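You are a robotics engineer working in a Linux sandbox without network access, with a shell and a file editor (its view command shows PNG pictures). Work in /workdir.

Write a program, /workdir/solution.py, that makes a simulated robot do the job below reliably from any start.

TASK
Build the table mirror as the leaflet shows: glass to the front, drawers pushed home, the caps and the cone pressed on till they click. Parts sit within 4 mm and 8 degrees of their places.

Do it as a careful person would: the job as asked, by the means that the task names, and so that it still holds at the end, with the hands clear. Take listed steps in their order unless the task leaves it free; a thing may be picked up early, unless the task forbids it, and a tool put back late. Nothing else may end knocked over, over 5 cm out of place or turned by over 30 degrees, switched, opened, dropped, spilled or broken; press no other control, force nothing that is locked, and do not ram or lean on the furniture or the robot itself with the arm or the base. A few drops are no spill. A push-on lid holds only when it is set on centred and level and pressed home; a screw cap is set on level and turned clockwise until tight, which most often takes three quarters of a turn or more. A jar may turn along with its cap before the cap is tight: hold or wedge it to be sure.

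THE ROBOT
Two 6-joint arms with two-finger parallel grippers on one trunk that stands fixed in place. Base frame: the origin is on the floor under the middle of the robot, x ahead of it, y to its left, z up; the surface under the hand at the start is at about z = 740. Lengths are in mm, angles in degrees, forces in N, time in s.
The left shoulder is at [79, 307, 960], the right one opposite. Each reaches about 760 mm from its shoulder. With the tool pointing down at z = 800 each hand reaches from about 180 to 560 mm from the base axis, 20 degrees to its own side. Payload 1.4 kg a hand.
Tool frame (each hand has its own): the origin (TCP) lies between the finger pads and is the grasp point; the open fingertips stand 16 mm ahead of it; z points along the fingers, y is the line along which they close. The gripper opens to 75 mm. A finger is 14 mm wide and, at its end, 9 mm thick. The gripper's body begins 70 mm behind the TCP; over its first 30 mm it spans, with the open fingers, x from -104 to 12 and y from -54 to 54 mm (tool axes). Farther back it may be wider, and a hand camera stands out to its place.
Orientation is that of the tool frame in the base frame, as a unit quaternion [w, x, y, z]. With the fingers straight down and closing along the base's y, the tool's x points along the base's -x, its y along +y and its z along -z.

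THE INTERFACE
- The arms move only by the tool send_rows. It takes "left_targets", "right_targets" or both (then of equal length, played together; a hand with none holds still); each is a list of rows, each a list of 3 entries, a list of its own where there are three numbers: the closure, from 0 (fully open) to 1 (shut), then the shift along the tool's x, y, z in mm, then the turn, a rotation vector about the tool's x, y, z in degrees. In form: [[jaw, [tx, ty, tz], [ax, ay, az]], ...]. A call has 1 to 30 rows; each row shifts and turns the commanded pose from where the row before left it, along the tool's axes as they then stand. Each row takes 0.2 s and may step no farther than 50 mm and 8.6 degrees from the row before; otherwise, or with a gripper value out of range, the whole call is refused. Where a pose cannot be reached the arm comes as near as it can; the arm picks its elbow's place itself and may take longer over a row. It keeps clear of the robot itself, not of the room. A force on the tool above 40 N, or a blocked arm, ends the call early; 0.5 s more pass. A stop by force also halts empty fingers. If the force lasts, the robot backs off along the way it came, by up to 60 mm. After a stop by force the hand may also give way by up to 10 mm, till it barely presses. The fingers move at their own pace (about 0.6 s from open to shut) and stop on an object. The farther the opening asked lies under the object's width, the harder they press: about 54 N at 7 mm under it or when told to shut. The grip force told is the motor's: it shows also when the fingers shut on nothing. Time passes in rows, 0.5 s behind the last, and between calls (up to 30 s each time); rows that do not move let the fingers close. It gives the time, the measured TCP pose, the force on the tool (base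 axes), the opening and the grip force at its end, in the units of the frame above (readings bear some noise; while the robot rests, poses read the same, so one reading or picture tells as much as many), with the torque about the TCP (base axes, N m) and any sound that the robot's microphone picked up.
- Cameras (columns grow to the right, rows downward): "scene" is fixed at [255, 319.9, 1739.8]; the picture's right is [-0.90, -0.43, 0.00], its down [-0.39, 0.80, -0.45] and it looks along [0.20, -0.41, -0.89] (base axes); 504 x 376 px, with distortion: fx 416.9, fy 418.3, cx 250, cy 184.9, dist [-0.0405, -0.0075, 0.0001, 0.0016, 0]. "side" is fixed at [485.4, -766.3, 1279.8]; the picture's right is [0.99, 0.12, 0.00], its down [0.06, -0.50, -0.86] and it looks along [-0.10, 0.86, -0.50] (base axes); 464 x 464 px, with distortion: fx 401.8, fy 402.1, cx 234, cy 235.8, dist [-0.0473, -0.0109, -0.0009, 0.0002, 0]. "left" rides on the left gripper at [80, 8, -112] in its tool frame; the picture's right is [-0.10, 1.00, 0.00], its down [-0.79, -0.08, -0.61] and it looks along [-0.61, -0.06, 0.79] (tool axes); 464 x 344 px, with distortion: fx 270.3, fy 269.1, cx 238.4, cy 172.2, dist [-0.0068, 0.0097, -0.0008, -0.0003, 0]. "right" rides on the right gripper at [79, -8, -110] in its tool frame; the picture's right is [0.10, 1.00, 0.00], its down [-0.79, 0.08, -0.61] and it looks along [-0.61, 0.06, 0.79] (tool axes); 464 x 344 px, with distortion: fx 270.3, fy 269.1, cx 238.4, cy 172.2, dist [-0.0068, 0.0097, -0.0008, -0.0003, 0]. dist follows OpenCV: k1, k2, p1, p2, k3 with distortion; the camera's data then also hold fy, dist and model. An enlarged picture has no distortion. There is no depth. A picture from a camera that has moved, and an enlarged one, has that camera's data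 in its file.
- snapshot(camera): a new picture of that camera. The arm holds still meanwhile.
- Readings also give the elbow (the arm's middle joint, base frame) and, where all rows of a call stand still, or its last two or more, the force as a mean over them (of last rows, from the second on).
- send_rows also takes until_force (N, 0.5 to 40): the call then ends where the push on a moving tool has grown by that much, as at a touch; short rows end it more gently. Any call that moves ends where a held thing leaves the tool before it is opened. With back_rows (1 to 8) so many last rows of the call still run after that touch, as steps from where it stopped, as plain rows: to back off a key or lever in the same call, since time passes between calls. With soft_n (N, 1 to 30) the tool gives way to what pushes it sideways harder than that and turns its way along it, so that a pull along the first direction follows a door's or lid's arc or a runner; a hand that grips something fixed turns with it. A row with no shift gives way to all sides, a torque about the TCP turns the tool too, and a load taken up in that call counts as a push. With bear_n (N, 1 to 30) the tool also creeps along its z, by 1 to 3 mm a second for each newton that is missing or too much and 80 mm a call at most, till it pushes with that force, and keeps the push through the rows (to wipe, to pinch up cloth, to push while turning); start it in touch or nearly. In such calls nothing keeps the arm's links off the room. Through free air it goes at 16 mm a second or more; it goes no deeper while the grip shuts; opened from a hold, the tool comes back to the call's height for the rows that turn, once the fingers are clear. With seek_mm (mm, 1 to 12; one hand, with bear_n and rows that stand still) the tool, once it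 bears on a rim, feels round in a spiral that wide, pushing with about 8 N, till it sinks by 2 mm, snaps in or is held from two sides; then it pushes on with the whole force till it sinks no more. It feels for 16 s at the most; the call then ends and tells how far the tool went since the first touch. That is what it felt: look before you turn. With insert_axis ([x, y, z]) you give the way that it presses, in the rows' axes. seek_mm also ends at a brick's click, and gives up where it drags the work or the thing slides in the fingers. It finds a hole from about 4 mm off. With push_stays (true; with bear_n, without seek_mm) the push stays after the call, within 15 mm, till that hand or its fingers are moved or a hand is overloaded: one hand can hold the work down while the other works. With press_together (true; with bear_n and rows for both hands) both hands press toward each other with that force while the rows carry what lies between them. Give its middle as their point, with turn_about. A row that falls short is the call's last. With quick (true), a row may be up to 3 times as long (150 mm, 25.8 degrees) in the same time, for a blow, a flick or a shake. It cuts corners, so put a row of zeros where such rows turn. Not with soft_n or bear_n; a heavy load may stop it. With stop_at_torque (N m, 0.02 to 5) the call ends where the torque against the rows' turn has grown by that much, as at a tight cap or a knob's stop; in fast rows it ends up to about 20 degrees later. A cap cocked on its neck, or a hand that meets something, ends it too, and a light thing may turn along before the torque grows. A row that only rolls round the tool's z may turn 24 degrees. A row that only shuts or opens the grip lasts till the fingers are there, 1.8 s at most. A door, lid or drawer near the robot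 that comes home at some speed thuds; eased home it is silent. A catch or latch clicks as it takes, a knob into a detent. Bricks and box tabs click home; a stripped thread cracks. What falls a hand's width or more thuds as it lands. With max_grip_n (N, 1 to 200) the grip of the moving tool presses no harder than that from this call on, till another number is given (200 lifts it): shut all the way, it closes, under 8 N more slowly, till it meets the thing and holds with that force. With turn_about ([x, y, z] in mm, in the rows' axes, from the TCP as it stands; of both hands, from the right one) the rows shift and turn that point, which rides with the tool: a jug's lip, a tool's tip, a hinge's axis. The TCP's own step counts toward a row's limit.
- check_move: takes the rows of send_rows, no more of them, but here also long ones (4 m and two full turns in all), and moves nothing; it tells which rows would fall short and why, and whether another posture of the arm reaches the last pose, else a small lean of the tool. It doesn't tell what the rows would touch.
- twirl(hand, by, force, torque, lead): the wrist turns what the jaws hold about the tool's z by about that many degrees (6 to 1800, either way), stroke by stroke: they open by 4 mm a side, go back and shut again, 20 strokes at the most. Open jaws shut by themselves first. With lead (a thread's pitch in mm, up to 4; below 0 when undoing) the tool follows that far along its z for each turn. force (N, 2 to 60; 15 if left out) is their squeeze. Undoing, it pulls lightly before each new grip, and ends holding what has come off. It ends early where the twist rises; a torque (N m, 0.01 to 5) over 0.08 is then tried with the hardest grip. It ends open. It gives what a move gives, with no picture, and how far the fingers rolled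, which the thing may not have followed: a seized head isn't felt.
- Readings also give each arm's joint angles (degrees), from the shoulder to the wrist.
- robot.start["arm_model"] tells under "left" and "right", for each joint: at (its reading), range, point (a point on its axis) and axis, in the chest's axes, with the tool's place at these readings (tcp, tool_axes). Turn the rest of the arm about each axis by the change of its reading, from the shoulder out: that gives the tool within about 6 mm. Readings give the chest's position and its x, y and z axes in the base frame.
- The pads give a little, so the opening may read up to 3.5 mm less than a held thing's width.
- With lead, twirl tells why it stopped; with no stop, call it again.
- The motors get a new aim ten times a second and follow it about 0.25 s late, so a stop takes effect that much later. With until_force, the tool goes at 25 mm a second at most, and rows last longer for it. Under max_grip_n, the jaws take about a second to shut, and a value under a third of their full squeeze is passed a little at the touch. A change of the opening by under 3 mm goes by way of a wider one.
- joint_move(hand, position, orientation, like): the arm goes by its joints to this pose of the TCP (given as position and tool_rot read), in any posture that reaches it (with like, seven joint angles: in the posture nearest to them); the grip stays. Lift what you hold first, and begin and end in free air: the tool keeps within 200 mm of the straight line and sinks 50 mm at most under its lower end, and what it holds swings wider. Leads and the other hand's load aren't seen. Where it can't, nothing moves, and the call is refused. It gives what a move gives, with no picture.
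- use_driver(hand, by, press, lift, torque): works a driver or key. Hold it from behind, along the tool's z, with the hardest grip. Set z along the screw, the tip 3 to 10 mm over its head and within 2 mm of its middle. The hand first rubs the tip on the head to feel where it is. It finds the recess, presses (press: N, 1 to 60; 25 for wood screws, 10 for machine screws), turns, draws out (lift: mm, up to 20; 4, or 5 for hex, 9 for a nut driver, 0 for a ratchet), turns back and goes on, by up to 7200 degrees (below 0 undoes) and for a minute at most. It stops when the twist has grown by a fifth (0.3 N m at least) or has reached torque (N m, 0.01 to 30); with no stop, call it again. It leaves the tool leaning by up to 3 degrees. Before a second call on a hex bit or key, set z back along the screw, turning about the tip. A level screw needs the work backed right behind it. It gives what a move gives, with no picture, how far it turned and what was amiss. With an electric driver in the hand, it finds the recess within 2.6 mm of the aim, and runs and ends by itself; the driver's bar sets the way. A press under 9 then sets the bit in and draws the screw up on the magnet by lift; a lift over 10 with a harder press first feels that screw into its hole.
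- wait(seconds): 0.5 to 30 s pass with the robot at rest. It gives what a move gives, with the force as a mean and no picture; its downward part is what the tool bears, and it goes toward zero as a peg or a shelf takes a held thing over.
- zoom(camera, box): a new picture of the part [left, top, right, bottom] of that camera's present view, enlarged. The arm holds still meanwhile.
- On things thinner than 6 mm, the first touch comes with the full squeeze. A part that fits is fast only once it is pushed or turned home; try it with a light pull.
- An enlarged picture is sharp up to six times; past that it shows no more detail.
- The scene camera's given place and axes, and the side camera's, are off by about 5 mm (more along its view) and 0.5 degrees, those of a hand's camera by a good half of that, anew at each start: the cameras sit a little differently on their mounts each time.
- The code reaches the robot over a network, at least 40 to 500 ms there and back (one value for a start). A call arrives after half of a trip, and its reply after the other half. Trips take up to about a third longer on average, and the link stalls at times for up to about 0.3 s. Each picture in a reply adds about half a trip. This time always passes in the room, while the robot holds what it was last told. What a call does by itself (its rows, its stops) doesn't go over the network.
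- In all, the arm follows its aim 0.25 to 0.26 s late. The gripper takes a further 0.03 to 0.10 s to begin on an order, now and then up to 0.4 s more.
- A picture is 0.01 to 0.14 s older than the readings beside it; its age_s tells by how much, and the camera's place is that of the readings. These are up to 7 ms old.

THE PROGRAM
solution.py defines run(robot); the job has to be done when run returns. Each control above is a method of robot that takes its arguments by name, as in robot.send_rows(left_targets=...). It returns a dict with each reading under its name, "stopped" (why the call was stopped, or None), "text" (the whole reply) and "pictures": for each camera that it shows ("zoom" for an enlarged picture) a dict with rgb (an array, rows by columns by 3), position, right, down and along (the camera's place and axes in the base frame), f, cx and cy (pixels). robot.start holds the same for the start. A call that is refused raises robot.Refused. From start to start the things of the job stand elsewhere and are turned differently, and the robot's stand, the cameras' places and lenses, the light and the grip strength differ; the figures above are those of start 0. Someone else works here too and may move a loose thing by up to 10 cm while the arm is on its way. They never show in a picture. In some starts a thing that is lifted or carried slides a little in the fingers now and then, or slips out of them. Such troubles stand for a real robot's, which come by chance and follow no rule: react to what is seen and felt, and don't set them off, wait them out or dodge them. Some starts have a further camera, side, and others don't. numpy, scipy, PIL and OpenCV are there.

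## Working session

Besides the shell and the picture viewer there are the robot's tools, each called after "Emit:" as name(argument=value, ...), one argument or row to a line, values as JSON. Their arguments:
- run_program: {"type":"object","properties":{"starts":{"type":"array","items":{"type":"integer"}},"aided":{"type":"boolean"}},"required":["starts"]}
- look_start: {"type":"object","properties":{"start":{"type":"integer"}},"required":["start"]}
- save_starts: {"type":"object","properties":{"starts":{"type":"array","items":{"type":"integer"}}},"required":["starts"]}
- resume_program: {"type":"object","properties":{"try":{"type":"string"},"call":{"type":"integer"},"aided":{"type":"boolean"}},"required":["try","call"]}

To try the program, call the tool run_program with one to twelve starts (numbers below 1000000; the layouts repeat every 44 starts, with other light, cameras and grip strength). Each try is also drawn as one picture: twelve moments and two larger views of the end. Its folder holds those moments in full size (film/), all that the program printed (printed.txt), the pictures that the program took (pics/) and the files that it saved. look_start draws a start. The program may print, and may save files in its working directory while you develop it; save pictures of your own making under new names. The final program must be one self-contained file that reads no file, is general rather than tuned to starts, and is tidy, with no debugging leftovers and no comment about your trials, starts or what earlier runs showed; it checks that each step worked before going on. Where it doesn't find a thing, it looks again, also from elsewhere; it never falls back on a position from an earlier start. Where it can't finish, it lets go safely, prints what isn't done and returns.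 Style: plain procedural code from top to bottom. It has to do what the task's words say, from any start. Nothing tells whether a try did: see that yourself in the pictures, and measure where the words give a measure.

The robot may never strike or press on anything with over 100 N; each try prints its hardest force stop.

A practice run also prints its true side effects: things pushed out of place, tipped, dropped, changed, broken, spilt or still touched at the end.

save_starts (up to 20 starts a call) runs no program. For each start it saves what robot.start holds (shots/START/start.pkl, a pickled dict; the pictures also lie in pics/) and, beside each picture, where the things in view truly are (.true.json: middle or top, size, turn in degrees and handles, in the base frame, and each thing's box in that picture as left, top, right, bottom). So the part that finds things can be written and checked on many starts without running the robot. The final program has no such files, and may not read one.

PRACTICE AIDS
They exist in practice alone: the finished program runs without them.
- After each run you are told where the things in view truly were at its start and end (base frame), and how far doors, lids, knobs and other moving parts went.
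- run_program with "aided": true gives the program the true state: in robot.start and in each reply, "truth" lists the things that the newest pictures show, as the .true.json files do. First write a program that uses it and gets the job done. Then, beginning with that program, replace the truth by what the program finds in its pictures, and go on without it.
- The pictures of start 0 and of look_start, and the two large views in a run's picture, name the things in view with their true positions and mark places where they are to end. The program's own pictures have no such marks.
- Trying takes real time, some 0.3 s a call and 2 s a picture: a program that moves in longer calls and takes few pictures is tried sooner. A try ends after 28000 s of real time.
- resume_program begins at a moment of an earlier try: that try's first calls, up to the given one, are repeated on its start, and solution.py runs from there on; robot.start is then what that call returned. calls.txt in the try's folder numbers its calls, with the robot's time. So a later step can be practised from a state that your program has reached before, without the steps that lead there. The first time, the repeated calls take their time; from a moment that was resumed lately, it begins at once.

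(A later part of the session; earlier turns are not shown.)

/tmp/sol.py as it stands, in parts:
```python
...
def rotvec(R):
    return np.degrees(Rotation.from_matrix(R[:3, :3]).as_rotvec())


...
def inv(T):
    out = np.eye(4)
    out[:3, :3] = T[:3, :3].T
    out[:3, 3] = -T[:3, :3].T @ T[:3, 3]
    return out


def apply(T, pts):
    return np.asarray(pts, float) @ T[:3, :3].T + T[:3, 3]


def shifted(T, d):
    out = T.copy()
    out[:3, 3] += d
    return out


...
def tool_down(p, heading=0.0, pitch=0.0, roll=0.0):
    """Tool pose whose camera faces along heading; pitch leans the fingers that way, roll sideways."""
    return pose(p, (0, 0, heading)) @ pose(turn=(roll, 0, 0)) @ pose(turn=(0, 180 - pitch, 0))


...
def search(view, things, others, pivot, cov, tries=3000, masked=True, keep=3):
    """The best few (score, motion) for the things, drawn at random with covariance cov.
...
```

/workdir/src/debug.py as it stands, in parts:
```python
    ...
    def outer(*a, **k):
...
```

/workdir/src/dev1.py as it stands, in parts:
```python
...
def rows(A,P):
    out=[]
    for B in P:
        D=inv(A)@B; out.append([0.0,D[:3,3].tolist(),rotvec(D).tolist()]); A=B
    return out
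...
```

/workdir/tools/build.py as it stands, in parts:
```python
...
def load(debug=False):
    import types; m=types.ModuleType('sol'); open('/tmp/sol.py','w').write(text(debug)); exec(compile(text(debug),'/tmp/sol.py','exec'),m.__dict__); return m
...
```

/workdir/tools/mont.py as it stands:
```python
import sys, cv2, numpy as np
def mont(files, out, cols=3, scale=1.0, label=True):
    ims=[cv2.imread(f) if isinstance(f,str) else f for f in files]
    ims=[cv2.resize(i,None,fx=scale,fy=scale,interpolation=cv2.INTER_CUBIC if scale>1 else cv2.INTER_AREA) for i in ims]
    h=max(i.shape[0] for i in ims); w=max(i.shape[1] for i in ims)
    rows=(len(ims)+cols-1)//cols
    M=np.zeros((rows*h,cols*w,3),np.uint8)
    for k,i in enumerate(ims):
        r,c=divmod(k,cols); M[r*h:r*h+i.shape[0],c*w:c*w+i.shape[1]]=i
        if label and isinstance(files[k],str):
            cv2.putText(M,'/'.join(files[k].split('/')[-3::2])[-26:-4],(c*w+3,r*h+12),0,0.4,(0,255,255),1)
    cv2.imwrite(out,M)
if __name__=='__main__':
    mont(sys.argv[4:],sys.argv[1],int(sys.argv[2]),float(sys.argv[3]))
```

Emit:
run_program(
  starts=[5,0],
  aided=true,
)

```text
start 5: the program ran to its end; ended at 281 s after 143 calls; force stops 0; side effects: none; picture: runs/009_start5/film.png
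truly, at the start (base frame, mm): cream drawer chest middle [430.0, 37.0, 785.0], turned -91.0 degrees; green mini drawer middle [318.0, 284.0, 765.0], turned -91.0 degrees; pink mini drawer middle [465.0, 281.0, 765.0], turned -91.0 degrees; purple mini drawer middle [316.0, 194.0, 765.0], turned -91.0 degrees; gold mirror post middle [392.0, -138.0, 805.0], turned -91.0 degrees; gold mirror post middle [390.0, -218.0, 805.0], turned -91.0 degrees; round pink mirror middle [481.0, -179.0, 812.0], turned -91.0 degrees; blue earring dish middle [311.0, 86.0, 756.0], turned 53.0 degrees; white post cap middle [292.0, -111.0, 759.0], turned -91.0 degrees; white post cap middle [291.0, -171.0, 759.0], turned -91.0 degrees; yellow ring cone middle [273.0, -230.0, 773.0], turned 17.0 degrees; green felt board middle [385.0, 28.0, 744.0], turned -91.0 degrees; wooden parts stand middle [436.0, -179.0, 781.0], turned -91.0 degrees; table mirror leaflet middle [665.0, -53.0, 873.0], turned -92.0 degrees; folded lilac t-shirt middle [419.0, -484.0, 769.0], turned -89.0 degrees; folded lilac t-shirt middle [436.0, -479.0, 749.0], turned -91.0 degrees
truly, at the end (base frame, mm): cream drawer chest middle [430.0, 37.0, 785.0], turned -91.0 degrees; green mini drawer middle [318.0, 284.0, 765.0], turned -91.0 degrees; pink mini drawer middle [465.0, 281.0, 765.0], turned -91.0 degrees; purple mini drawer middle [316.0, 194.0, 765.0], turned -91.0 degrees; gold mirror post middle [392.0, -138.0, 805.0], turned -91.0 degrees; gold mirror post middle [390.0, -218.0, 805.0], turned -91.0 degrees; round pink mirror middle [481.0, -179.0, 812.0], turned -91.0 degrees; blue earring dish middle [422.0, 208.0, 756.0], turned -39.0 degrees; white post cap middle [292.0, -111.0, 759.0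], turned -91.0 degrees; white post cap middle [291.0, -171.0, 759.0], turned -91.0 degrees; yellow ring cone middle [273.0, -230.0, 773.0], turned 17.0 degrees; folded lilac t-shirt middle [419.0, -484.0, 769.0], turned -89.0 degrees; folded lilac t-shirt middle [436.0, -479.0, 749.0], turned -91.0 degrees; white washing basket middle [475.0, 490.0, 785.0], turned -180.0 degrees; wooden parts stand middle [436.0, -179.0, 781.0], turned -91.0 degrees; lilac t-shirt middle [497.0, 498.0, 788.0]
Trouble: the purple drawer is not where it was
Trouble: the fingers did not close on the purple drawer
Trouble: the purple drawer is not where it was
Trouble: the fingers did not close on the purple drawer

start 0: the program ran to its end; ended at 166 s after 98 calls; force stops 0; side effects: chest drawer green is still touched; picture: runs/009_start0/film.png
truly, at the start (base frame, mm): cream drawer chest middle [517.0, -57.0, 785.0], turned -89.0 degrees; green mini drawer middle [396.0, 186.0, 765.0], turned -89.0 degrees; pink mini drawer middle [543.0, 189.0, 765.0], turned -89.0 degrees; purple mini drawer middle [397.0, 96.0, 765.0], turned -89.0 degrees; gold mirror post middle [485.0, -232.0, 805.0], turned -89.0 degrees; gold mirror post middle [486.0, -312.0, 805.0], turned -89.0 degrees; round pink mirror middle [576.0, -271.0, 812.0], turned -89.0 degrees; blue earring dish middle [373.0, -65.0, 756.0], turned 11.0 degrees; white post cap middle [369.0, -204.0, 759.0], turned -6.0 degrees; white post cap middle [386.0, -269.0, 759.0], turned -89.0 degrees; yellow ring cone middle [387.0, -329.0, 773.0], turned -89.0 degrees; wooden parts stand middle [531.0, -272.0, 781.0], turned -89.0 degrees; white washing basket middle [575.0, 390.0, 785.0], turned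 180.0 degrees; lilac t-shirt middle [598.0, 398.0, 788.0]; green felt board middle [472.0, -68.0, 744.0], turned -89.0 degrees; folded lilac t-shirt middle [519.0, -584.0, 769.0], turned -89.0 degrees
truly, at the end (base frame, mm): cream drawer chest middle [383.0, -68.0, 785.0], turned -89.0 degrees; green mini drawer middle [265.0, -7.0, 812.0], turned -90.0 degrees; pink mini drawer middle [543.0, 189.0, 765.0], turned -89.0 degrees; purple mini drawer middle [397.0, 96.0, 765.0], turned -89.0 degrees; gold mirror post middle [485.0, -232.0, 805.0], turned -89.0 degrees; gold mirror post middle [486.0, -312.0, 805.0], turned -89.0 degrees; round pink mirror middle [576.0, -271.0, 812.0], turned -89.0 degrees; blue earring dish middle [500.0, 113.0, 756.0], turned -79.0 degrees; white post cap middle [369.0, -204.0, 759.0], turned -6.0 degrees; white post cap middle [386.0, -269.0, 759.0], turned -89.0 degrees; yellow ring cone middle [387.0, -329.0, 773.0], turned -89.0 degrees; green felt board middle [472.0, -68.0, 744.0], turned -89.0 degrees; wooden parts stand middle [531.0, -272.0, 781.0], turned -89.0 degrees
Trouble: the place for the green drawer is not where it was
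```

```bash
cd /workdir && cat runs/009_start5/debug.txt | cut -c1-210 | sed -n '/TAKE purple/,$p' | head -48; echo; cat runs/009_start0/debug.txt | cut -c1-210 | sed -n '/FETCH chest/,$p' | grep -v "^\[[0-9]*\]   . 1 d"
```

```text
[52] TAKE purple drawer right pitch 32 w 58 cost 0.0 t=107
[53]   r 15 d[  -5.1  316.2 -126.7]  p[261.7 164.  818.1] F[0.2 2.4 0.2] gap 74.9 
[54] LOOK right ['purple drawer'] -> None fix [ 0.1 -0.1  0.  -0.  -0.  -0. ] match 178/748 1.5s
[54] TROUBLE the purple drawer is not where it was
[54] RECOVER t=112
[55]   r 6 d[ 0.1  0.2 50. ]  p[262.4 164.1 867.9] F[-0.6 -3.6 -0.1] gap 74.9 
[55] SURVEY t=114
[56]   r 23 d[-218.4 -491.   130.5]  p[ 154.1 -364.7  997.7] F[-0.3  1.5 -1. ] gap 74.9 
[61] STOCK missing [] chest est [427.1  36.7 784.7] y-91.6 t0.7 true [430.0, 37.0, 785.0] y-91.0 t0
[61] FIT_DRAWER purple drawer t=125
[61] FETCH purple drawer t=125
[61] TAKE purple drawer right pitch 32 w 58 cost 0.0 t=125
[62]   r 30 d[167.5  73.6   3.4]  p[ 325.5 -309.1  999.3] F[1.8 0.2 0. ] gap 74.9 
[63]   r 30 d[ 70.7 241.1 -58.8]  p[414.5 -80.3 936. ] F[-1.  -2.1 -0.3] gap 74.9 
[64]   r 30 d[-156.1  261.2 -106.7]  p[282.  185.2 820.9] F[-0.5 -1.9 -0.2] gap 74.9 
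[65]   r 2 d[-17.   13.6  -8.7]  p[281.9 185.3 821.1] F[ 0.  -1.6 -0.2] gap 74.9 
[67] LOOK right ['purple drawer'] -> ['purple drawer'] fix [-0.5 -1.3 -7.5 -0.6 -0.   0.1] match 897/1186 0.57(0.69,0.74,182) 2.8s
[67]    purple drawer moved [ 0.4 -0.7  0.7 -0.1 -0.4 -0. ] inchest [-154.9 -156.5   -1.5] r[ 0.4 -0.5  0.1] err [-1.6 -0.8  0.8] ttilt 0
[68]   r 1 d[-17.8  15.1  -4.7]  p[280.9 186.2 821.6] F[-0.6 -1.7 -0.6] gap 74.9 
[70] LOOK right ['purple drawer'] -> ['purple drawer'] fix [ 0.4 -0.2  0.1  0.  -0.   0. ] match 895/1189 0.57(0.70,0.73,184) 2.7s
[70]    purple drawer moved [-0.1 -0.1  0.2 -0.  -0.1 -0. ] inchest [-154.8 -156.6   -1.4] r[ 0.5 -0.6  0.1] err [-1.5 -1.   1. ] ttilt 0
[71]   r 1 d[-17.5  14.3  -5.3]  p[280.8 186.2 821.6] F[-0.5 -1.4 -0.3] gap 74.9 
[73] LOOK right ['purple drawer'] -> ['purple drawer'] fix [ 0.1 -0.  -0.1 -0.   0.   0. ] match 904/1188 0.57(0.69,0.76,188) 2.5s
[73]    purple drawer moved [ 0.1 -0.1  0.1 -0.  -0.1  0. ] inchest [-154.6 -156.5   -1.4] r[ 0.6 -0.6  0.1] err [-1.4 -0.9  1. ] ttilt 0
[74]   r 1 d[-17.5  14.2  -5.2]  p[280.8 186.3 821.6] F[-0.1 -1.1  0.7] gap 74.9 
[76] LOOK right ['purple drawer'] -> ['purple drawer'] fix [ 0. -0. -0. -0.  0.  0.] match 904/1192 0.58(0.70,0.76,188) 2.7s
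[76]    purple drawer moved [ 0.1 -0.   0.  -0.  -0.1 -0. ] inchest [-154.6 -156.4   -1.4] r[ 0.7 -0.6  0.1] err [-1.4 -0.8  1.1] ttilt 0
[77]   r 2 d[-17.5  14.2  -5.1]  p[280.8 186.3 821.6] F[-0.5 -1.2  0.5] gap 74.9 
[78]   r 2 d[-17.5  14.2  -5.1]  p[280.8 186.3 821.6] F[-1.  -1.3 -0.6] gap 74.9 
[79]   r 2 d[-17.5  14.2  -5.1]  p[280.8 186.3 821.6] F[-1.  -0.3  0.6] gap 74.9 
[80]   r 2 d[-17.5  14.2  -5.1]  p[280.8 186.3 821.6] F[-0.4 -1.6 -0.3] gap 74.9 
[81]   r 6 d[  4.5  14.  -40.7] {'until_force': 18} p[280.8 186.3 821.6] F[-0.9 -0.8  0.6] gap 74.9 
[82] LOOK right ['purple drawer'] -> ['purple drawer'] fix [-0.2  0.2  0.2  0.1  0.   0. ] match 496/687 0.60(0.71,0.78,184) 1.4s
[82]    purple drawer moved [-0.1  0.  -0.   0.   0.  -0. ] inchest [-154.7 -156.4   -1.4] r[ 0.7 -0.6  0. ] err [-1.4 -0.8  1.1] ttilt 0
[83]   r 10 d[  7.8  13.9 -46.1]  p[280.8 186.4 821.5] F[-0.3 -1.2 -0.3] gap 74.9 
[84]   r 10 d[  7.8  13.8 -46. ]  p[280.8 186.4 821.5] F[ 0.3 -1.4 -0.3] gap 74.9 
[85]   r 10 d[  7.8  13.8 -46. ]  p[280.8 186.4 821.5] F[-0.2 -1.2  0.1] gap 74.9 
[86]   r 10 d[  7.6  13.8 -46. ]  p[280.8 186.4 821.5] F[ 0.5 -1.  -0.8] gap 74.9 
[87]   r 1 d[0. 0. 0.] {'max_grip_n': 40} p[281.7 186.3 820.8] F[-0.1  0.9  0.5] gap 0.1 
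[87] TROUBLE the fingers did not close on the purple drawer
[87] RECOVER t=169
[88]   r 1 d[0. 0. 0.]  p[281.9 186.  820.9] F[ 0.4 -0.5  1.2] gap 75.0 
[89]   r 1 d[-0.9  0.1  0.5]  p[281.  187.  821.6] F[ 1.   3.1 -0.3] gap 75.0 
[90]   r 6 d[ 0.3 -0.3 50. ]  p[281.  184.2 868.9] F[ 0.7 -1.3  0.2] gap 75.0 
[90] SURVEY t=172
[91]   r 30 d[ 112.7 -272.7   87.2]  p[411.4 -74.4 965.3] F[1.9 1.9 0.9] gap 75.0 
[92]   r 30 d[-100.6 -222.6   42.7]  p[ 332.9 -300.9 1015.1] F[0.9 1.3 0.7] gap 75.0 
[93]   r 30 d[-173.3  -47.4  -16.7]  p[ 167.1 -366.8 1004.4] F[0.9 0.2 0. ] gap 75.0 

[44] FETCH chest t=95
[45]   l 26 d[-275.8 -187.6  209.2]  p[153.3 365.1 998.3] F[-0.5 -0.4 -0.6] gap 54.6 
[45] CALIBRATE right t=100
[46]   r 11 d[165.6 176.7 -60.5]  p[ 384.4 -279.1  926.6] F[1.  0.3 0.3] gap 75.0 
[49] LOOK right [] -> [] fix [ 3.1 -0.6  3.2 -1.5 -1.2  1.9] match 521/698 1.8s
[50]   r 8 d[-19.8  78.6  -8.6]  p[ 395.7 -198.1  916.9] F[-1.9 -0.1 -0.5] gap 52.1 
[53] LOOK right [] -> [] fix [ 0.6 -0.3 -0.3 -0.  -0.   0.1] match 495/668 1.7s
[54]   r 16 d[-45.   16.1   1.6]  p[ 347.4 -215.7  916.2] F[1.  0.5 0.8] gap 74.9 
[55] LOOK right [] -> [] fix [-1.   1.8  0.   0.2  0.1  0.3] match 525/672 1.7s
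[55] TAKE chest right pitch 12 w 22.4 cost 1.5 t=119
[56]   r 30 d[144.1  82.2 -19.9]  p[ 500.3 -154.4  891.1] F[2.4 0.3 0.8] gap 42.0 
[57]   r 10 d[ 33.3  22.1 -25. ]  p[ 534.5 -133.9  865.8] F[-1.4 -0.5 -0.5] gap 42.0 
[59] LOOK right ['chest'] -> ['chest'] fix [ 1.2 -3.9 -3.1 -0.3 -0.4 -0.3] match 928/1104 0.77(0.80,0.95,248) 3.0s
[59]    chest moved [-0.3 -0.9  0.2  0.3  0.6 -0. ] est [519.4 -57.5 785.4] y-89.3 t0.3 true [517.0, -57.0, 785.0] y-89.0 t0
[61]   r 6 d[  8.3   1.1 -40.5] {'until_force': 18} p[ 542.  -130.1  826.6] F[-0.6 -0.1  0.9] gap 42.0 
[62] LOOK right ['chest'] -> ['chest'] fix [ 0.   1.6 -0.   0.  -0.1  0.1] match 431/538 0.80(0.82,0.96,234) 1.9s
[62]    chest moved [ 0.  -0.4  0.1  0.1  0.1 -0.1] est [519.5 -57.9 785.5] y-89.4 t0.3 true [517.0, -57.0, 785.0] y-89.0 t0
[63]   r 2 d[ 1.7 -2.7 -7.5]  p[ 544.2 -132.8  818.2] F[0.8 1.2 0.4] gap 42.0 
[68]   r 3 d[ 0.3  1.4 18.6]  p[ 543.8 -136.9  836.9] F[-4.2 -1.2 -4.9] gap 22.5 
[68] PUT_DOWN t=146
[68] LINE_UP t=146
[69]   r 30 d[-109.9   -2.2    6.8]  p[ 432.6 -138.9  842.2] F[ 2.3  0.9 -3.6] gap 22.5 
[70]   r 5 d[-26.2  -5.2  -3.1]  p[ 406.1 -143.5  839.4] F[ 2.5  0.4 -3.7] gap 22.5 
[72] LOOK right [] -> [] fix [-1.1 -2.3 -0.6 -0.4  0.2 -0.1] match 579/731 0.77(0.82,0.92,523) 0.78(0.82,0.92,523) 3.6s
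[72]    held chest slid [-0.3  0.1 -0.3  0.4  0.  -0.4] est [381.7 -71.1 803.4] y-88.9 t1.3 true [380.0, -71.0, 803.0] y-89.0 t1
[73]   r 2 d[ 2.5  2.3 -5.1]  p[ 408.9 -142.1  835.8] F[ 1.6  0.7 -4. ] gap 22.5 
[78] LOOK right [] -> [] fix [-0.1  0.7  0.1  0.1 -0.1  0.1] match 546/682 0.78(0.82,0.93,526) 0.78(0.82,0.93,526) 3.4s
[78]    held chest slid [-0.  -0.  -0.1  0.   0.   0. ] est [383.5 -67.7 798.9] y-89.0 t0.1 true [382.0, -67.0, 798.0] y-89.0 t0
[81]   r 4 d[  0.1   0.4 -15.4] {'until_force': 14} p[ 408.1 -140.4  820.3] F[ 0.7 -0.8 -1. ] gap 22.5 
[81] LET_GO t=178
[83]   r 6 d[-11.8  -4.5  46. ]  p[ 397.4 -141.1  866.2] F[ 2.   0.5 -0.4] gap 32.3 
[85] LOOK right ['chest'] -> ['chest'] fix [-0.3  0.1  0.   0.1  0.  -0. ] match 1201/1548 0.70(0.76,0.89,282) 2.8s
[85]    chest moved [ 0.   0.2  0.1 -0.   0.6  0.1] est [384.8 -67.8 785.4] y-89.1 t0.6 true [383.0, -68.0, 785.0] y-89.0 t0
[85] FIT_DRAWER green drawer t=184
[85] FETCH green drawer t=184
[86]   r 16 d[-282.3 -139.9  158.2]  p[ 153.4 -364.3 1000.1] F[-0.4  0.7 -0.2] gap 32.3 
[86] TAKE green drawer left pitch 32 w 58 cost 0.0 t=187
[87]   l 21 d[ 117.4 -226.5 -179.2]  p[345.4 190.5 803.2] F[-0.1 -0.5  0.6] gap 75.1 
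[89] LOOK left ['green drawer'] -> ['green drawer'] fix [-0.3  0.8  1.2 -0.3 -0.1 -0.1] match 1000/1284 0.48(0.68,0.58,164) 2.6s
[89]    green drawer moved [ 0.1 -0.3  0.  -0.1  0.1  0.1] inchest [-255.   -19.9   -0.1] r[ 0.4  0.1 -0. ] err [-1.2  0.3 -0.3] ttilt 0
[91]   l 6 d[ 22.5   0.3 -34.9] {'until_force': 18} p[366.1 191.3 766. ] F[-0.3 -0.2  1.6] gap 75.1 
[92] LOOK left ['green drawer'] -> ['green drawer'] fix [ 0.3 -0.4  0.8 -0.  -0.2 -0.1] match 503/624 0.45(0.71,0.48,190) 1.5s
[92]    green drawer moved [ 0.5  0.3 -0.3  0.1  0.5  0.3] inchest [-255.2  -19.5   -0.1] r[-0.1  0.2  0.3] err [-1.5  0.9 -0.6] ttilt 0
[93]   l 2 d[ 5.  -0.5 -6.3]  p[371.9 190.2 759.7] F[-0.1  0.8  0.3] gap 75.1 
[96]   l 3 d[ 0.2  1.1 20.4]  p[371.8 192.2 779.8] F[ 0.7 -1.1 -2.3] gap 57.5 
[96] LINE_UP t=204
[97]   l 16 d[-128.2 -188.1   -4.1]  p[246.4   3.8 812.6] F[ 0.4 -0.3  0. ] gap 57.5 
[98] LOOK left ['chest'] -> None fix [ 0.1  0.9 -0.7  0.2  0.   0.1] match 61/584 1.6s
[98]    held green drawer slid [ 0. -0.  0.  0.  0.  0.] inchest [ -63.9 -155.4   46.1] r[-0.2  0.  -0.2] err [-1.  -0.5  0. ] ttilt 0
[98] TROUBLE the place for the green drawer is not where it was
[98] END t=212 cpu=25
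```

```bash
cd /workdir && python3 tools/mont.py v/a.png 2 1 runs/009_start5/dbg/0054.jpg runs/009_start0/dbg/0098.jpg; cat > /tmp/a.py <<'E'
import pickle
for d,ns in (('runs/009_start5',(53,65)),('runs/009_start0',(97,))):
    f=open(d+'/replies.pkl','rb'); st=pickle.load(f); n=0
    while n<max(ns):
        c,k,r=pickle.load(f); n+=1
        if n in ns: print(n,r['text'][:1200].replace('\n',' | '),'\n')
E
python3 /tmp/a.py
```

```text
53 clock: 88.2 | left_position: [154.0, 367.4, 996.4] | left_tool_rot: [0.0, -0.296, 0.955, -0.003] | left_force: [-0.4, 0.2, 0.5] | left_moment: [-0.03, -0.02, -0.01] | left_finger_gap: 53.8 | left_gripper_force: 0.0 | left_joint angles: [-35.6, -24.6, 0.0, 120.0, 84.7, 89.7, -1.2] | left_elbow: [-14.4, 247.8, 1200.1] | right_position: [261.7, 164.0, 818.1] | right_tool_rot: [0.272, 0.021, 0.962, -0.011] | right_force: [0.2, 2.4, 0.2] | right_moment: [-0.01, 0.01, -0.02] | right_finger_gap: 74.9 | right_gripper_force: 0.0 | right_joint angles: [72.0, 54.6, 0.0, 62.2, 54.5, 120.5, 72.2] | right_elbow: [132.7, -74.4, 1111.8] | right hand out of reach, approached as far as the arm can: row 14 (row 14: the arm would meet the robot's body; short by 13.0 mm and 1.0 degrees) | right joints allow a turn about the tool's z of: [40.0, -100.0] | chest position: [-0.3, 0.1, 959.9] | chest axes: [[1.0, 0.0, 0.0], [0.0, 1.0, 0.0], [0.0, 0.0, 1.0]] 

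65 clock: 120.7 | left_position: [154.1, 367.5, 996.4] | left_tool_rot: [0.001, -0.298, 0.955, -0.002] | left_force: [-0.1, -0.5, 0.1] | left_moment: [0.01, -0.01, -0.01] | left_finger_gap: 53.8 | left_gripper_force: 0.1 | left_joint angles: [-35.7, -24.6, 0.0, 119.9, 84.7, 89.7, -1.0] | left_elbow: [-14.4, 247.8, 1200.1] | right_position: [281.9, 185.3, 821.1] | right_tool_rot: [0.285, 0.009, 0.958, -0.015] | right_force: [0.0, -1.6, -0.2] | right_moment: [0.0, 0.02, 0.01] | right_finger_gap: 74.9 | right_gripper_force: 0.1 | right_joint angles: [71.1, 62.7, 0.0, 46.5, 61.0, 121.8, 69.4] | right_elbow: [143.6, -60.3, 1080.9] | right hand out of reach, approached as far as the arm can: row 1 (row 1: the arm would meet the robot's body; short by 12.0 mm and 1.0 degrees) | right joints allow a turn about the tool's z of: [40.0, -30.0] | chest position: [-0.3, 0.1, 959.9] | chest axes: [[1.0, 0.0, 0.0], [0.0, 1.0, 0.0], [0.0, 0.0, 1.0]] 

97 clock: 165.6 | left_position: [246.4, 3.8, 812.6] | left_tool_rot: [0.25, 0.027, 0.967, 0.036] | left_force: [0.4, -0.3, 0.0] | left_moment: [-0.01, -0.02, -0.01] | left_finger_gap: 57.5 | left_gripper_force: 36.7 | left_joint angles: [64.9, 23.4, 0.0, 116.9, 29.5, 117.5, 59.2] | left_elbow: [115.5, 186.1, 1200.1] | left hand out of reach, approached as far as the arm can: row 15 (row 15: the arm would meet the robot's body; short by 14.0 mm and 0.0 degrees) | right_position: [153.7, -364.4, 1000.3] | right_tool_rot: [0.001, 0.3, 0.954, -0.003] | right_force: [0.2, 0.0, -0.5] | right_moment: [0.01, -0.03, -0.03] | right_finger_gap: 32.3 | right_gripper_force: 0.0 | right_joint angles: [-34.3, -25.0, 0.0, 119.3, 85.6, 90.3, 0.6] | right_elbow: [-16.3, -248.1, 1200.7] | left joints allow a turn about the tool's z of: [80.0, -50.0] | chest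 position: [-0.1, -0.0, 960.0] | chest axes: [[1.0, 0.0, 0.0], [0.0, 1.0, 0.0], [0.0, 0.0, 1.0]] 
```

View /workdir/v/a.png

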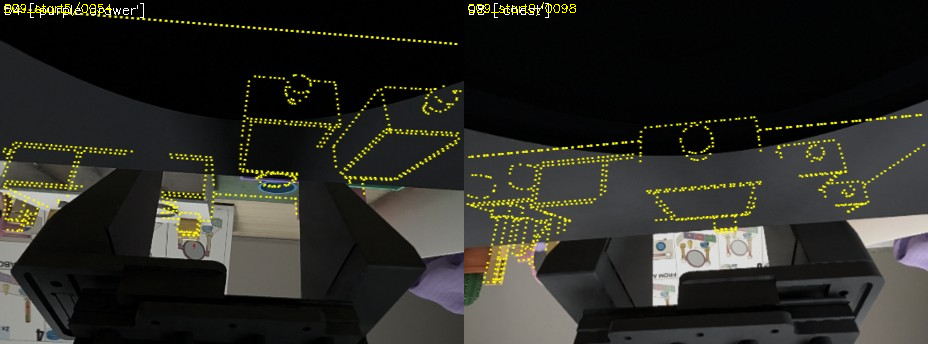

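View /workdir/runs/009_start0/film.png

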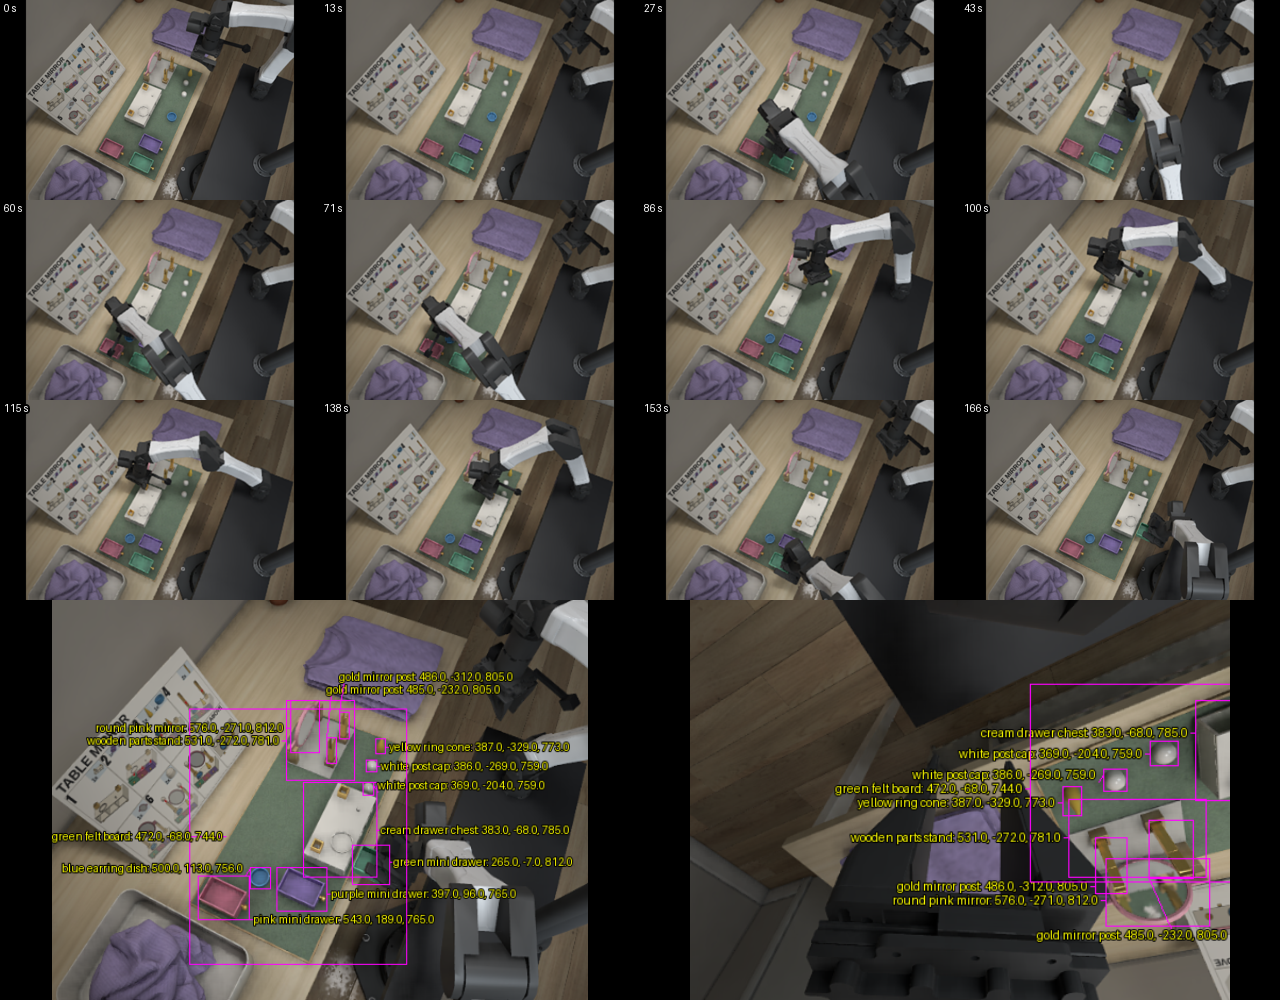

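```bash
cd /workdir && ls runs/009_start0/film runs/009_start0/pics | head -40; python3 tools/mont.py v/a.png 2 1.4 start0/pics/000_side.png runs/009_start0/film/$(ls runs/009_start0/film | tail -1); python3 - <<'E'
import pickle
st=pickle.load(open('/workdir/runs/009_start0/replies.pkl','rb'))
print(st['text'][:100]); print([k for k in st]); print(st['arm_model'])
E
```

```text
runs/009_start0/film:
00_0s.png
01_13s.png
02_27s.png
03_43s.png
04_60s.png
05_71s.png
06_86s.png
07_100s.png
08_115s.png
09_138s.png
10_153s.png
11_166s.png

runs/009_start0/pics:
000_left.json
000_left.png
000_right.json
000_right.png
000_scene.json
000_scene.png
000_side.json
000_side.png
002_left.json
002_left.png
003_right.json
003_right.png
008_scene.json
008_scene.png
009_zoom.json
009_zoom.png
010_zoom.json
010_zoom.png
011_zoom.json
011_zoom.png
012_zoom.json
012_zoom.png
015_left.json
015_left.png
016_zoom.json
clock: 0.0
left_position: [296.9, 401.2, 988.0]
left_tool_rot: [0.0, -0.003, 1.0, 0.004]
left_force:
['stopped', 'text', 'clock', 'left_position', 'left_tool_rot', 'left_force', 'left_moment', 'left_finger_gap', 'left_gripper_force', 'left_joint angles', 'left_elbow', 'right_position', 'right_tool_rot', 'right_force', 'right_moment', 'right_finger_gap', 'right_gripper_force', 'right_joint angles', 'right_elbow', 'chest position', 'chest axes', 'truth', 'pictures', 'arm_model']
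{'left': {'at': [-19.62, 5.62, 0.0, 96.85, 77.41, 90.39, -19.36], 'range': [[-148.0, 173.0], [-88.0, 118.0], [0.0, 0.0], [2.0, 175.0], [-88.0, 88.0], [2.0, 178.0], [-118.0, 118.0]], 'point': [[60.0, 300.0, -40.9], [78.8, 306.7, 0.0], [78.8, 306.7, 0.0], [103.2, 315.4, 262.7], [340.7, 400.1, 268.4], [378.1, 413.4, 194.5], [340.9, 400.4, 159.1]], 'axis': [[0.0, 0.0, -1.0], [-0.3358, 0.9419, 0.0], [0.0, 0.0, 0.0], [-0.3358, 0.9419, 0.0], [-0.3358, 0.9419, 0.0], [0.9419, 0.3358, 0.002], [0.0004, -0.0072, 1.0]], 'slides': [False, False, False, False, False, False, False], 'tcp': [296.8, 401.1, 28.1], 'tool_axes': [[-1.0, -0.0046, 0.0004], [-0.0046, 1.0, 0.0072], [-0.0004, 0.0072, -1.0]]}, 'right': {'at': [5.86, -0.09, 0.0, 102.26, 77.83, 89.89, 5.8], 'range': [[-148.0, 173.0], [-88.0, 118.0], [0.0, 0.0], [2.0, 175.0], [-88.0, 88.0], [2.0, 178.0], [-118.0, 118.0]], 'point': [[60.0, -300.0, -40.9], [79.9, -297.9, 0.0], [79.9, -297.9, 0.0], [79.5, -298.0, 264.0], [330.3, -272.3, 271.0], [369.6, -268.2, 197.0], [330.3, -272.2, 161.7]], 'axis': [[0.0, 0.0, 1.0], [-0.102, 0.9948, 0.0], [0.0, 0.0, 0.0], [-0.102, 0.9948, 0.0], [-0.102, 0.9948, 0.0], [-0.9948, -0.102, 0.0], [-0.0002, 0.002, -1.0]], 'slides': [False, False, False, False, False, False, False], 'tcp': [286.3, -272.0, 30.7], 'tool_axes': [[-1.0, -0.001, 0.0002], [-0.001, 1.0, 0.002], [-0.0002, 0.002, -1.0]]}}
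```

View /workdir/v/a.png

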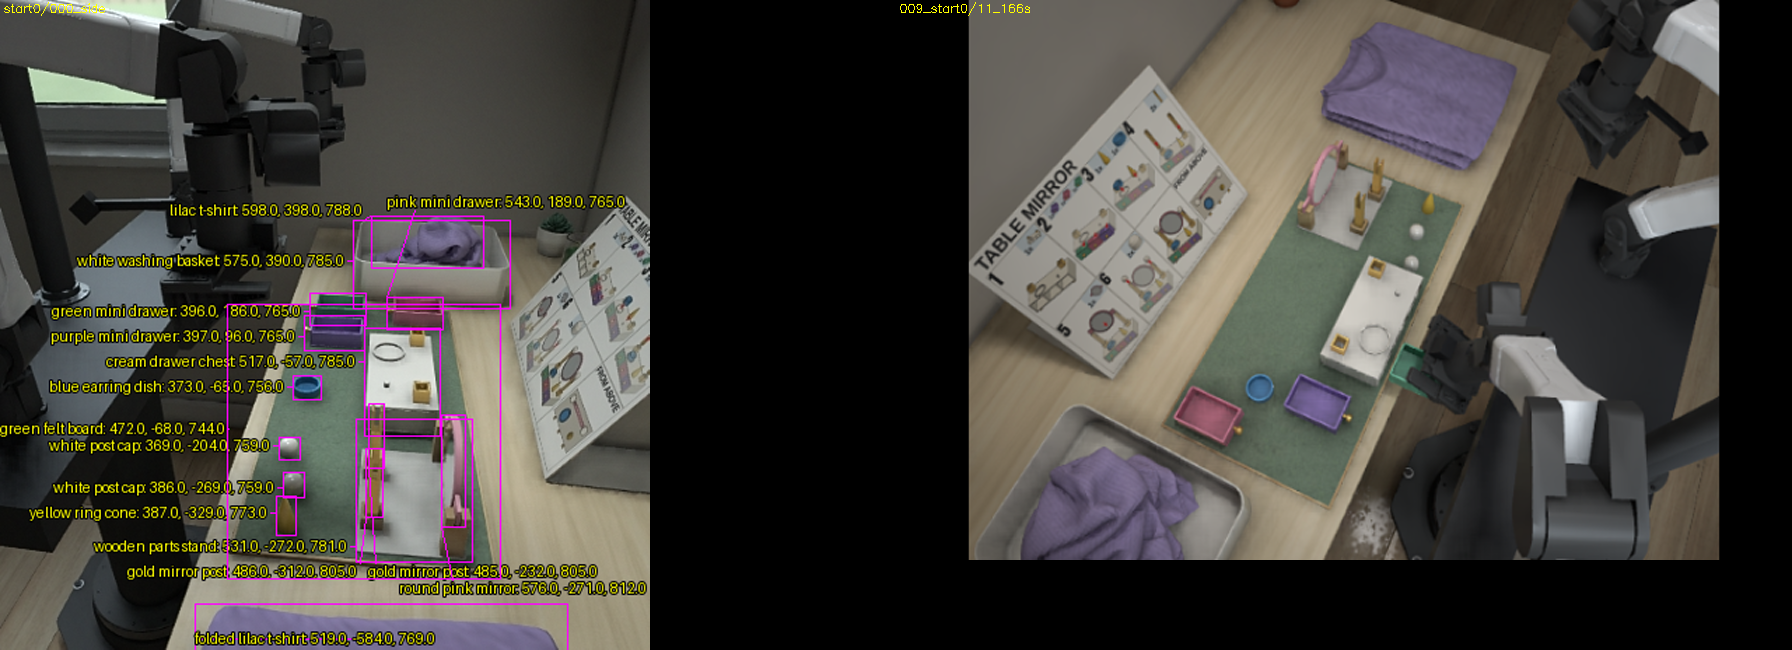

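```bash
cd /workdir && cat > solution.py <<'E'
import sys, pickle
sys.path.insert(0,'/workdir/src')
from kin import *
def run(robot):
    r=robot.wait(seconds=0.5)
    out=[]
    def read(h):
        w,x,y,z=r[h+'_tool_rot']; T=shifted(np.eye(4),r[h+'_position']); T[:3,:3]=Rotation.from_quat([x,y,z,w]).as_matrix(); return T
    for cam,b in (('side',[0,100,200,420]),('scene',[330,60,504,376])):
        robot.zoom(camera=cam,box=b)
    h='left'
    for y,heading,pitch,zs in [(0,0,p,(765,790,820,850,880)) for p in (0,15,30,45)]+[(100,hd,p,(765,820)) for hd in (-90,-45,45) for p in (0,30)]+[(250,0,30,(765,820)),(420,0,30,(765,820))]:
        for z in zs:
            poses=[tool_down((400,y,z+60),heading,pitch)]+[tool_down((x,y,z),heading,pitch) for x in range(400,110,-10)]
            last=read(h); rows=[]
            for T in poses:
                rows.append([0.2,(inv(last)@T)[:3,3].tolist(),rotvec(inv(last)@T).tolist()]); last=T
            c=robot.check_move(left_targets=rows)
            out.append((y,heading,pitch,z,c['text']))
    pickle.dump(out,open('probe.pkl','wb'))
E
```

```text
(no output)
```

Emit:
run_program(
  starts=[0],
  aided=true,
)

```text
start 0: the program ran to its end; ended at 12 s after 39 calls; force stops 0; side effects: none; picture: runs/010_start0/film.png
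truly, at the start (base frame, mm): cream drawer chest middle [517.0, -57.0, 785.0], turned -89.0 degrees; green mini drawer middle [396.0, 186.0, 765.0], turned -89.0 degrees; pink mini drawer middle [543.0, 189.0, 765.0], turned -89.0 degrees; purple mini drawer middle [397.0, 96.0, 765.0], turned -89.0 degrees; gold mirror post middle [485.0, -232.0, 805.0], turned -89.0 degrees; gold mirror post middle [486.0, -312.0, 805.0], turned -89.0 degrees; round pink mirror middle [576.0, -271.0, 812.0], turned -89.0 degrees; blue earring dish middle [373.0, -65.0, 756.0], turned 11.0 degrees; white post cap middle [369.0, -204.0, 759.0], turned -6.0 degrees; white post cap middle [386.0, -269.0, 759.0], turned -89.0 degrees; yellow ring cone middle [387.0, -329.0, 773.0], turned -89.0 degrees; wooden parts stand middle [531.0, -272.0, 781.0], turned -89.0 degrees; white washing basket middle [575.0, 390.0, 785.0], turned 180.0 degrees; lilac t-shirt middle [598.0, 398.0, 788.0]; green felt board middle [472.0, -68.0, 744.0], turned -89.0 degrees; folded lilac t-shirt middle [519.0, -584.0, 769.0], turned -89.0 degrees
truly, at the end (base frame, mm): cream drawer chest middle [517.0, -57.0, 785.0], turned -89.0 degrees; green mini drawer middle [396.0, 186.0, 765.0], turned -89.0 degrees; pink mini drawer middle [543.0, 189.0, 765.0], turned -89.0 degrees; purple mini drawer middle [397.0, 96.0, 765.0], turned -89.0 degrees; gold mirror post middle [485.0, -232.0, 805.0], turned -89.0 degrees; gold mirror post middle [486.0, -312.0, 805.0], turned -89.0 degrees; round pink mirror middle [576.0, -271.0, 812.0], turned -89.0 degrees; blue earring dish middle [373.0, -65.0, 756.0], turned 11.0 degrees; white post cap middle [369.0, -204.0, 759.0], turned -6.0 degrees; white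 post cap middle [386.0, -269.0, 759.0], turned -89.0 degrees; yellow ring cone middle [387.0, -329.0, 773.0], turned -89.0 degrees; wooden parts stand middle [531.0, -272.0, 781.0], turned -89.0 degrees; white washing basket middle [575.0, 390.0, 785.0], turned 180.0 degrees; lilac t-shirt middle [598.0, 398.0, 788.0]; green felt board middle [472.0, -68.0, 744.0], turned -89.0 degrees; folded lilac t-shirt middle [519.0, -584.0, 769.0], turned -89.0 degrees
```

```bash
cd /workdir && cat > /tmp/a.py <<'E'
import pickle,re
out=pickle.load(open('runs/010_start0/probe.pkl','rb'))
print(out[8][4][:700])
for y,h,p,z,t in out:
    m=re.search(r"row (\d+): ([^;)]*); short by ([\d.]+)",t)
    print(y,h,p,z, (400-10*(int(m.group(1))-2), m.group(2)[:40], m.group(3)) if m else t[:80])
E
python3 /tmp/a.py; ls runs/010_start0/pics; python3 tools/mont.py v/a.png 2 1.5 runs/010_start0/pics/*zoom.png
```

```text
left hand would fall short: row 25, 26, 27, 28, 29, 30 (row 25: the arm would meet the robot's body; short by 6.0 mm and 0.0 degrees; no clear posture reaches the last pose from here)
0 0 0 765 (170, "the arm would meet the robot's body", '8.0')
0 0 0 790 (170, "the arm would meet the robot's body", '4.0')
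0 0 0 820 (170, "the arm would meet the robot's body", '4.0')
0 0 0 850 (170, "the arm would meet the robot's body", '4.0')
0 0 0 880 left hand would fall short: row 1 (row 1: joint 4 at its end (1 is at the should
0 0 15 765 (290, "the arm would meet the robot's body", '5.0')
0 0 15 790 (180, "the arm would meet the robot's body", '12.0')
0 0 15 820 (180, "the arm would meet the robot's body", '4.0')
0 0 15 850 (170, "the arm would meet the robot's body", '6.0')
0 0 15 880 every row is in reach
0 0 30 765 (310, "the arm would meet the robot's body", '5.0')
0 0 30 790 (310, "the arm would meet the robot's body", '5.0')
0 0 30 820 (190, "the arm would meet the robot's body", '6.0')
0 0 30 850 (170, "the arm would meet the robot's body", '10.0')
0 0 30 880 (130, "the arm would meet the robot's body", '6.0')
0 0 45 765 (320, "the arm would meet the robot's body", '4.0')
0 0 45 790 (320, "the arm would meet the robot's body", '5.0')
0 0 45 820 (320, "the arm would meet the robot's body", '5.0')
0 0 45 850 (180, "the arm would meet the robot's body", '5.0')
0 0 45 880 (140, "the arm would meet the robot's body", '5.0')
100 -90 0 765 (220, "the arm would meet the robot's body", '9.0')
100 -90 0 820 (220, "the arm would meet the robot's body", '8.0')
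100 -90 30 765 (220, "the arm would meet the robot's body", '9.0')
100 -90 30 820 (220, "the arm would meet the robot's body", '8.0')
100 -45 0 765 (210, "the arm would meet the robot's body", '6.0')
100 -45 0 820 (210, "the arm would meet the robot's body", '5.0')
100 -45 30 765 (260, "the arm would meet the robot's body", '11.0')
100 -45 30 820 (220, "the arm would meet the robot's body", '11.0')
100 45 0 765 (210, "the arm would meet the robot's body", '6.0')
100 45 0 820 (210, "the arm would meet the robot's body", '5.0')
100 45 30 765 (280, "the arm would meet the robot's body", '4.0')
100 45 30 820 (220, "the arm would meet the robot's body", '11.0')
250 0 30 765 (310, "the arm would meet the robot's body", '5.0')
250 0 30 820 (250, "the arm would meet the robot's body", '4.0')
420 0 30 765 (310, "the arm would meet the robot's body", '5.0')
420 0 30 820 (190, "the arm would meet the robot's body", '7.0')
000_left.json
000_left.png
000_right.json
000_right.png
000_scene.json
000_scene.png
000_side.json
000_side.png
002_zoom.json
002_zoom.png
003_zoom.json
003_zoom.png
```

View /workdir/v/a.png

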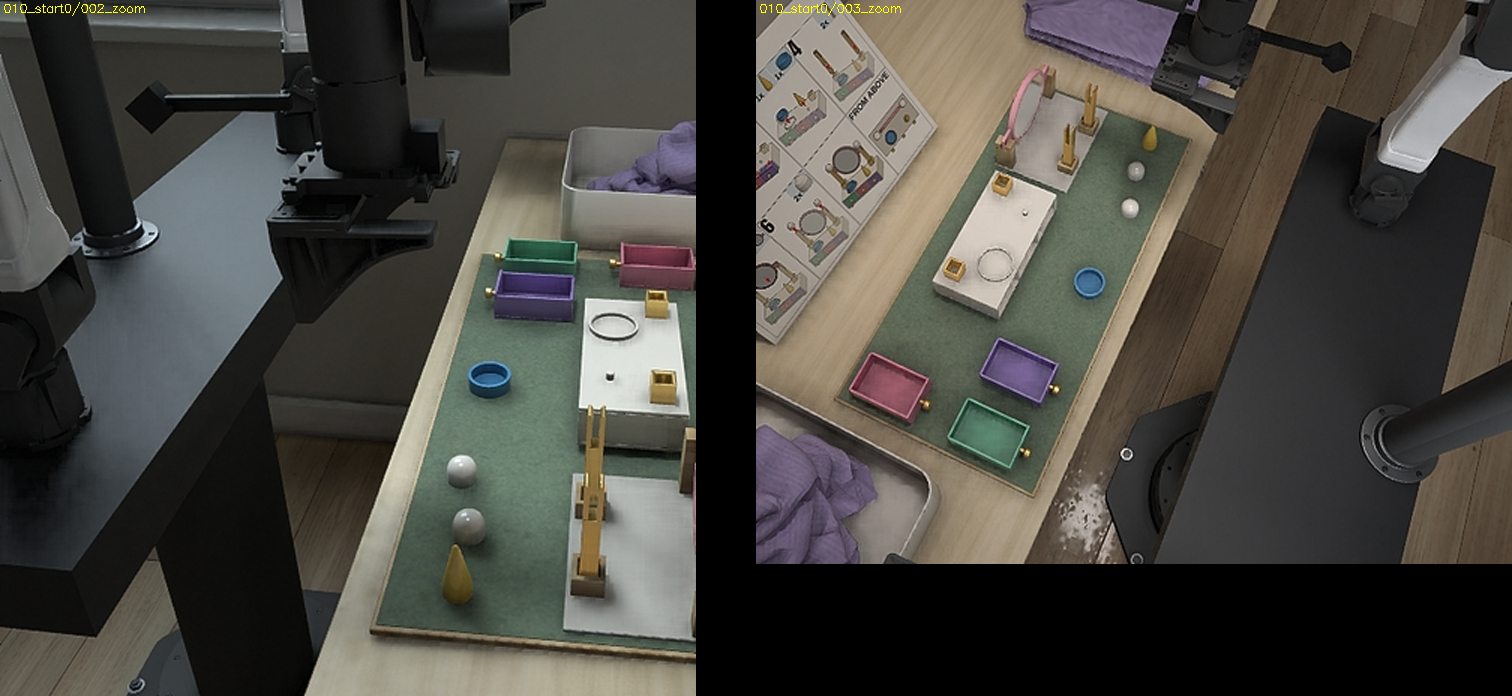

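```bash
cd /workdir && cat > solution.py <<'E'
import sys, pickle, re
sys.path.insert(0,'/workdir/src')
from kin import *
def run(robot):
    r=robot.wait(seconds=0.5)
    out=[]
    def read(h):
        w,x,y,z=r[h+'_tool_rot']; T=shifted(np.eye(4),r[h+'_position']); T[:3,:3]=Rotation.from_quat([x,y,z,w]).as_matrix(); return T
    h='left'
    def probe(heading,pitch,cams,tag):
        G=tool_down((0,0,0),heading,pitch); off=apply(G,(80,8,-112))
        poses=[shifted(G,np.array(c)-off) for c in cams]
        poses=[shifted(poses[0],(80,0,40))]+poses
        last=read(h); rows=[]
        for T in poses:
            rows.append([0.2,(inv(last)@T)[:3,3].tolist(),rotvec(inv(last)@T).tolist()]); last=T
        t=robot.check_move(left_targets=rows)['text']
        m=re.search(r"row (\d+): ([^;)]*); short by ([\d.]+)",t)
        if m:
            i=int(m.group(1))-1
            out.append((tag,heading,pitch,np.round(apply(poses[i],(80,8,-112))),np.round(poses[i][:3,3]),m.group(2)[-12:],m.group(3)))
        else: out.append((tag,heading,pitch,t[:30]))
    for heading,pitch in ((0,0),(0,30),(-45,35)):
        for x in (145,170,180):
            probe(heading,pitch,[(x,100,z) for z in range(900,815,-3)],'down')
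    for z in (740,760):
        probe(0,45,[(x,100,z) for x in range(220,135,-3)],'low')
    for y in (200,240,270,300,340,380):
        for z in (880,930):
            probe(0,5,[(x,y,z) for x in range(210,95,-4)],'base')
    for y in (-100,-150,-200):
        probe(-20,20,[(x,y,890) for x in range(260,115,-5)],'other')
    print('\n'.join(' '.join(map(str,o)) for o in out),file=open('probe.txt','w'))
E
cat > /tmp/a.py <<'E'
import json,numpy as np,glob
rays=[]
for f,uv in (('002_zoom',(73/1.5,572/1.5)),('003_zoom',((1327-756)/1.5,107/1.5))):
    j=json.load(open(f'runs/010_start0/pics/{f}.json'))
    d=np.array(j['along'])+np.array(j['right'])*(uv[0]-j['cx'])/j['f']+np.array(j['down'])*(uv[1]-j['cy'])/j['f']
    rays.append((np.array(j['position']),d/np.linalg.norm(d)))
A=sum(np.eye(3)-np.outer(d,d) for p,d in rays); b=sum((np.eye(3)-np.outer(d,d))@p for p,d in rays)
x=np.linalg.solve(A,b); print(x,[np.linalg.norm(np.cross(x-p,d)) for p,d in rays])
j=json.load(open(f'runs/010_start0/pics/002_zoom.json')); uv=(96/1.5,636/1.5)
d=np.array(j['along'])+np.array(j['right'])*(uv[0]-j['cx'])/j['f']+np.array(j['down'])*(uv[1]-j['cy'])/j['f']
print(j['position']+d*(x[0]-j['position'][0])/d[0])
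E
python3 /tmp/a.py
```

```text
[ 161.70571664 -430.28364528  861.32137784] [np.float64(1.814929571469122), np.float64(1.8149295714690563)]
[ 161.70571664 -429.08986258  798.88289633]
```

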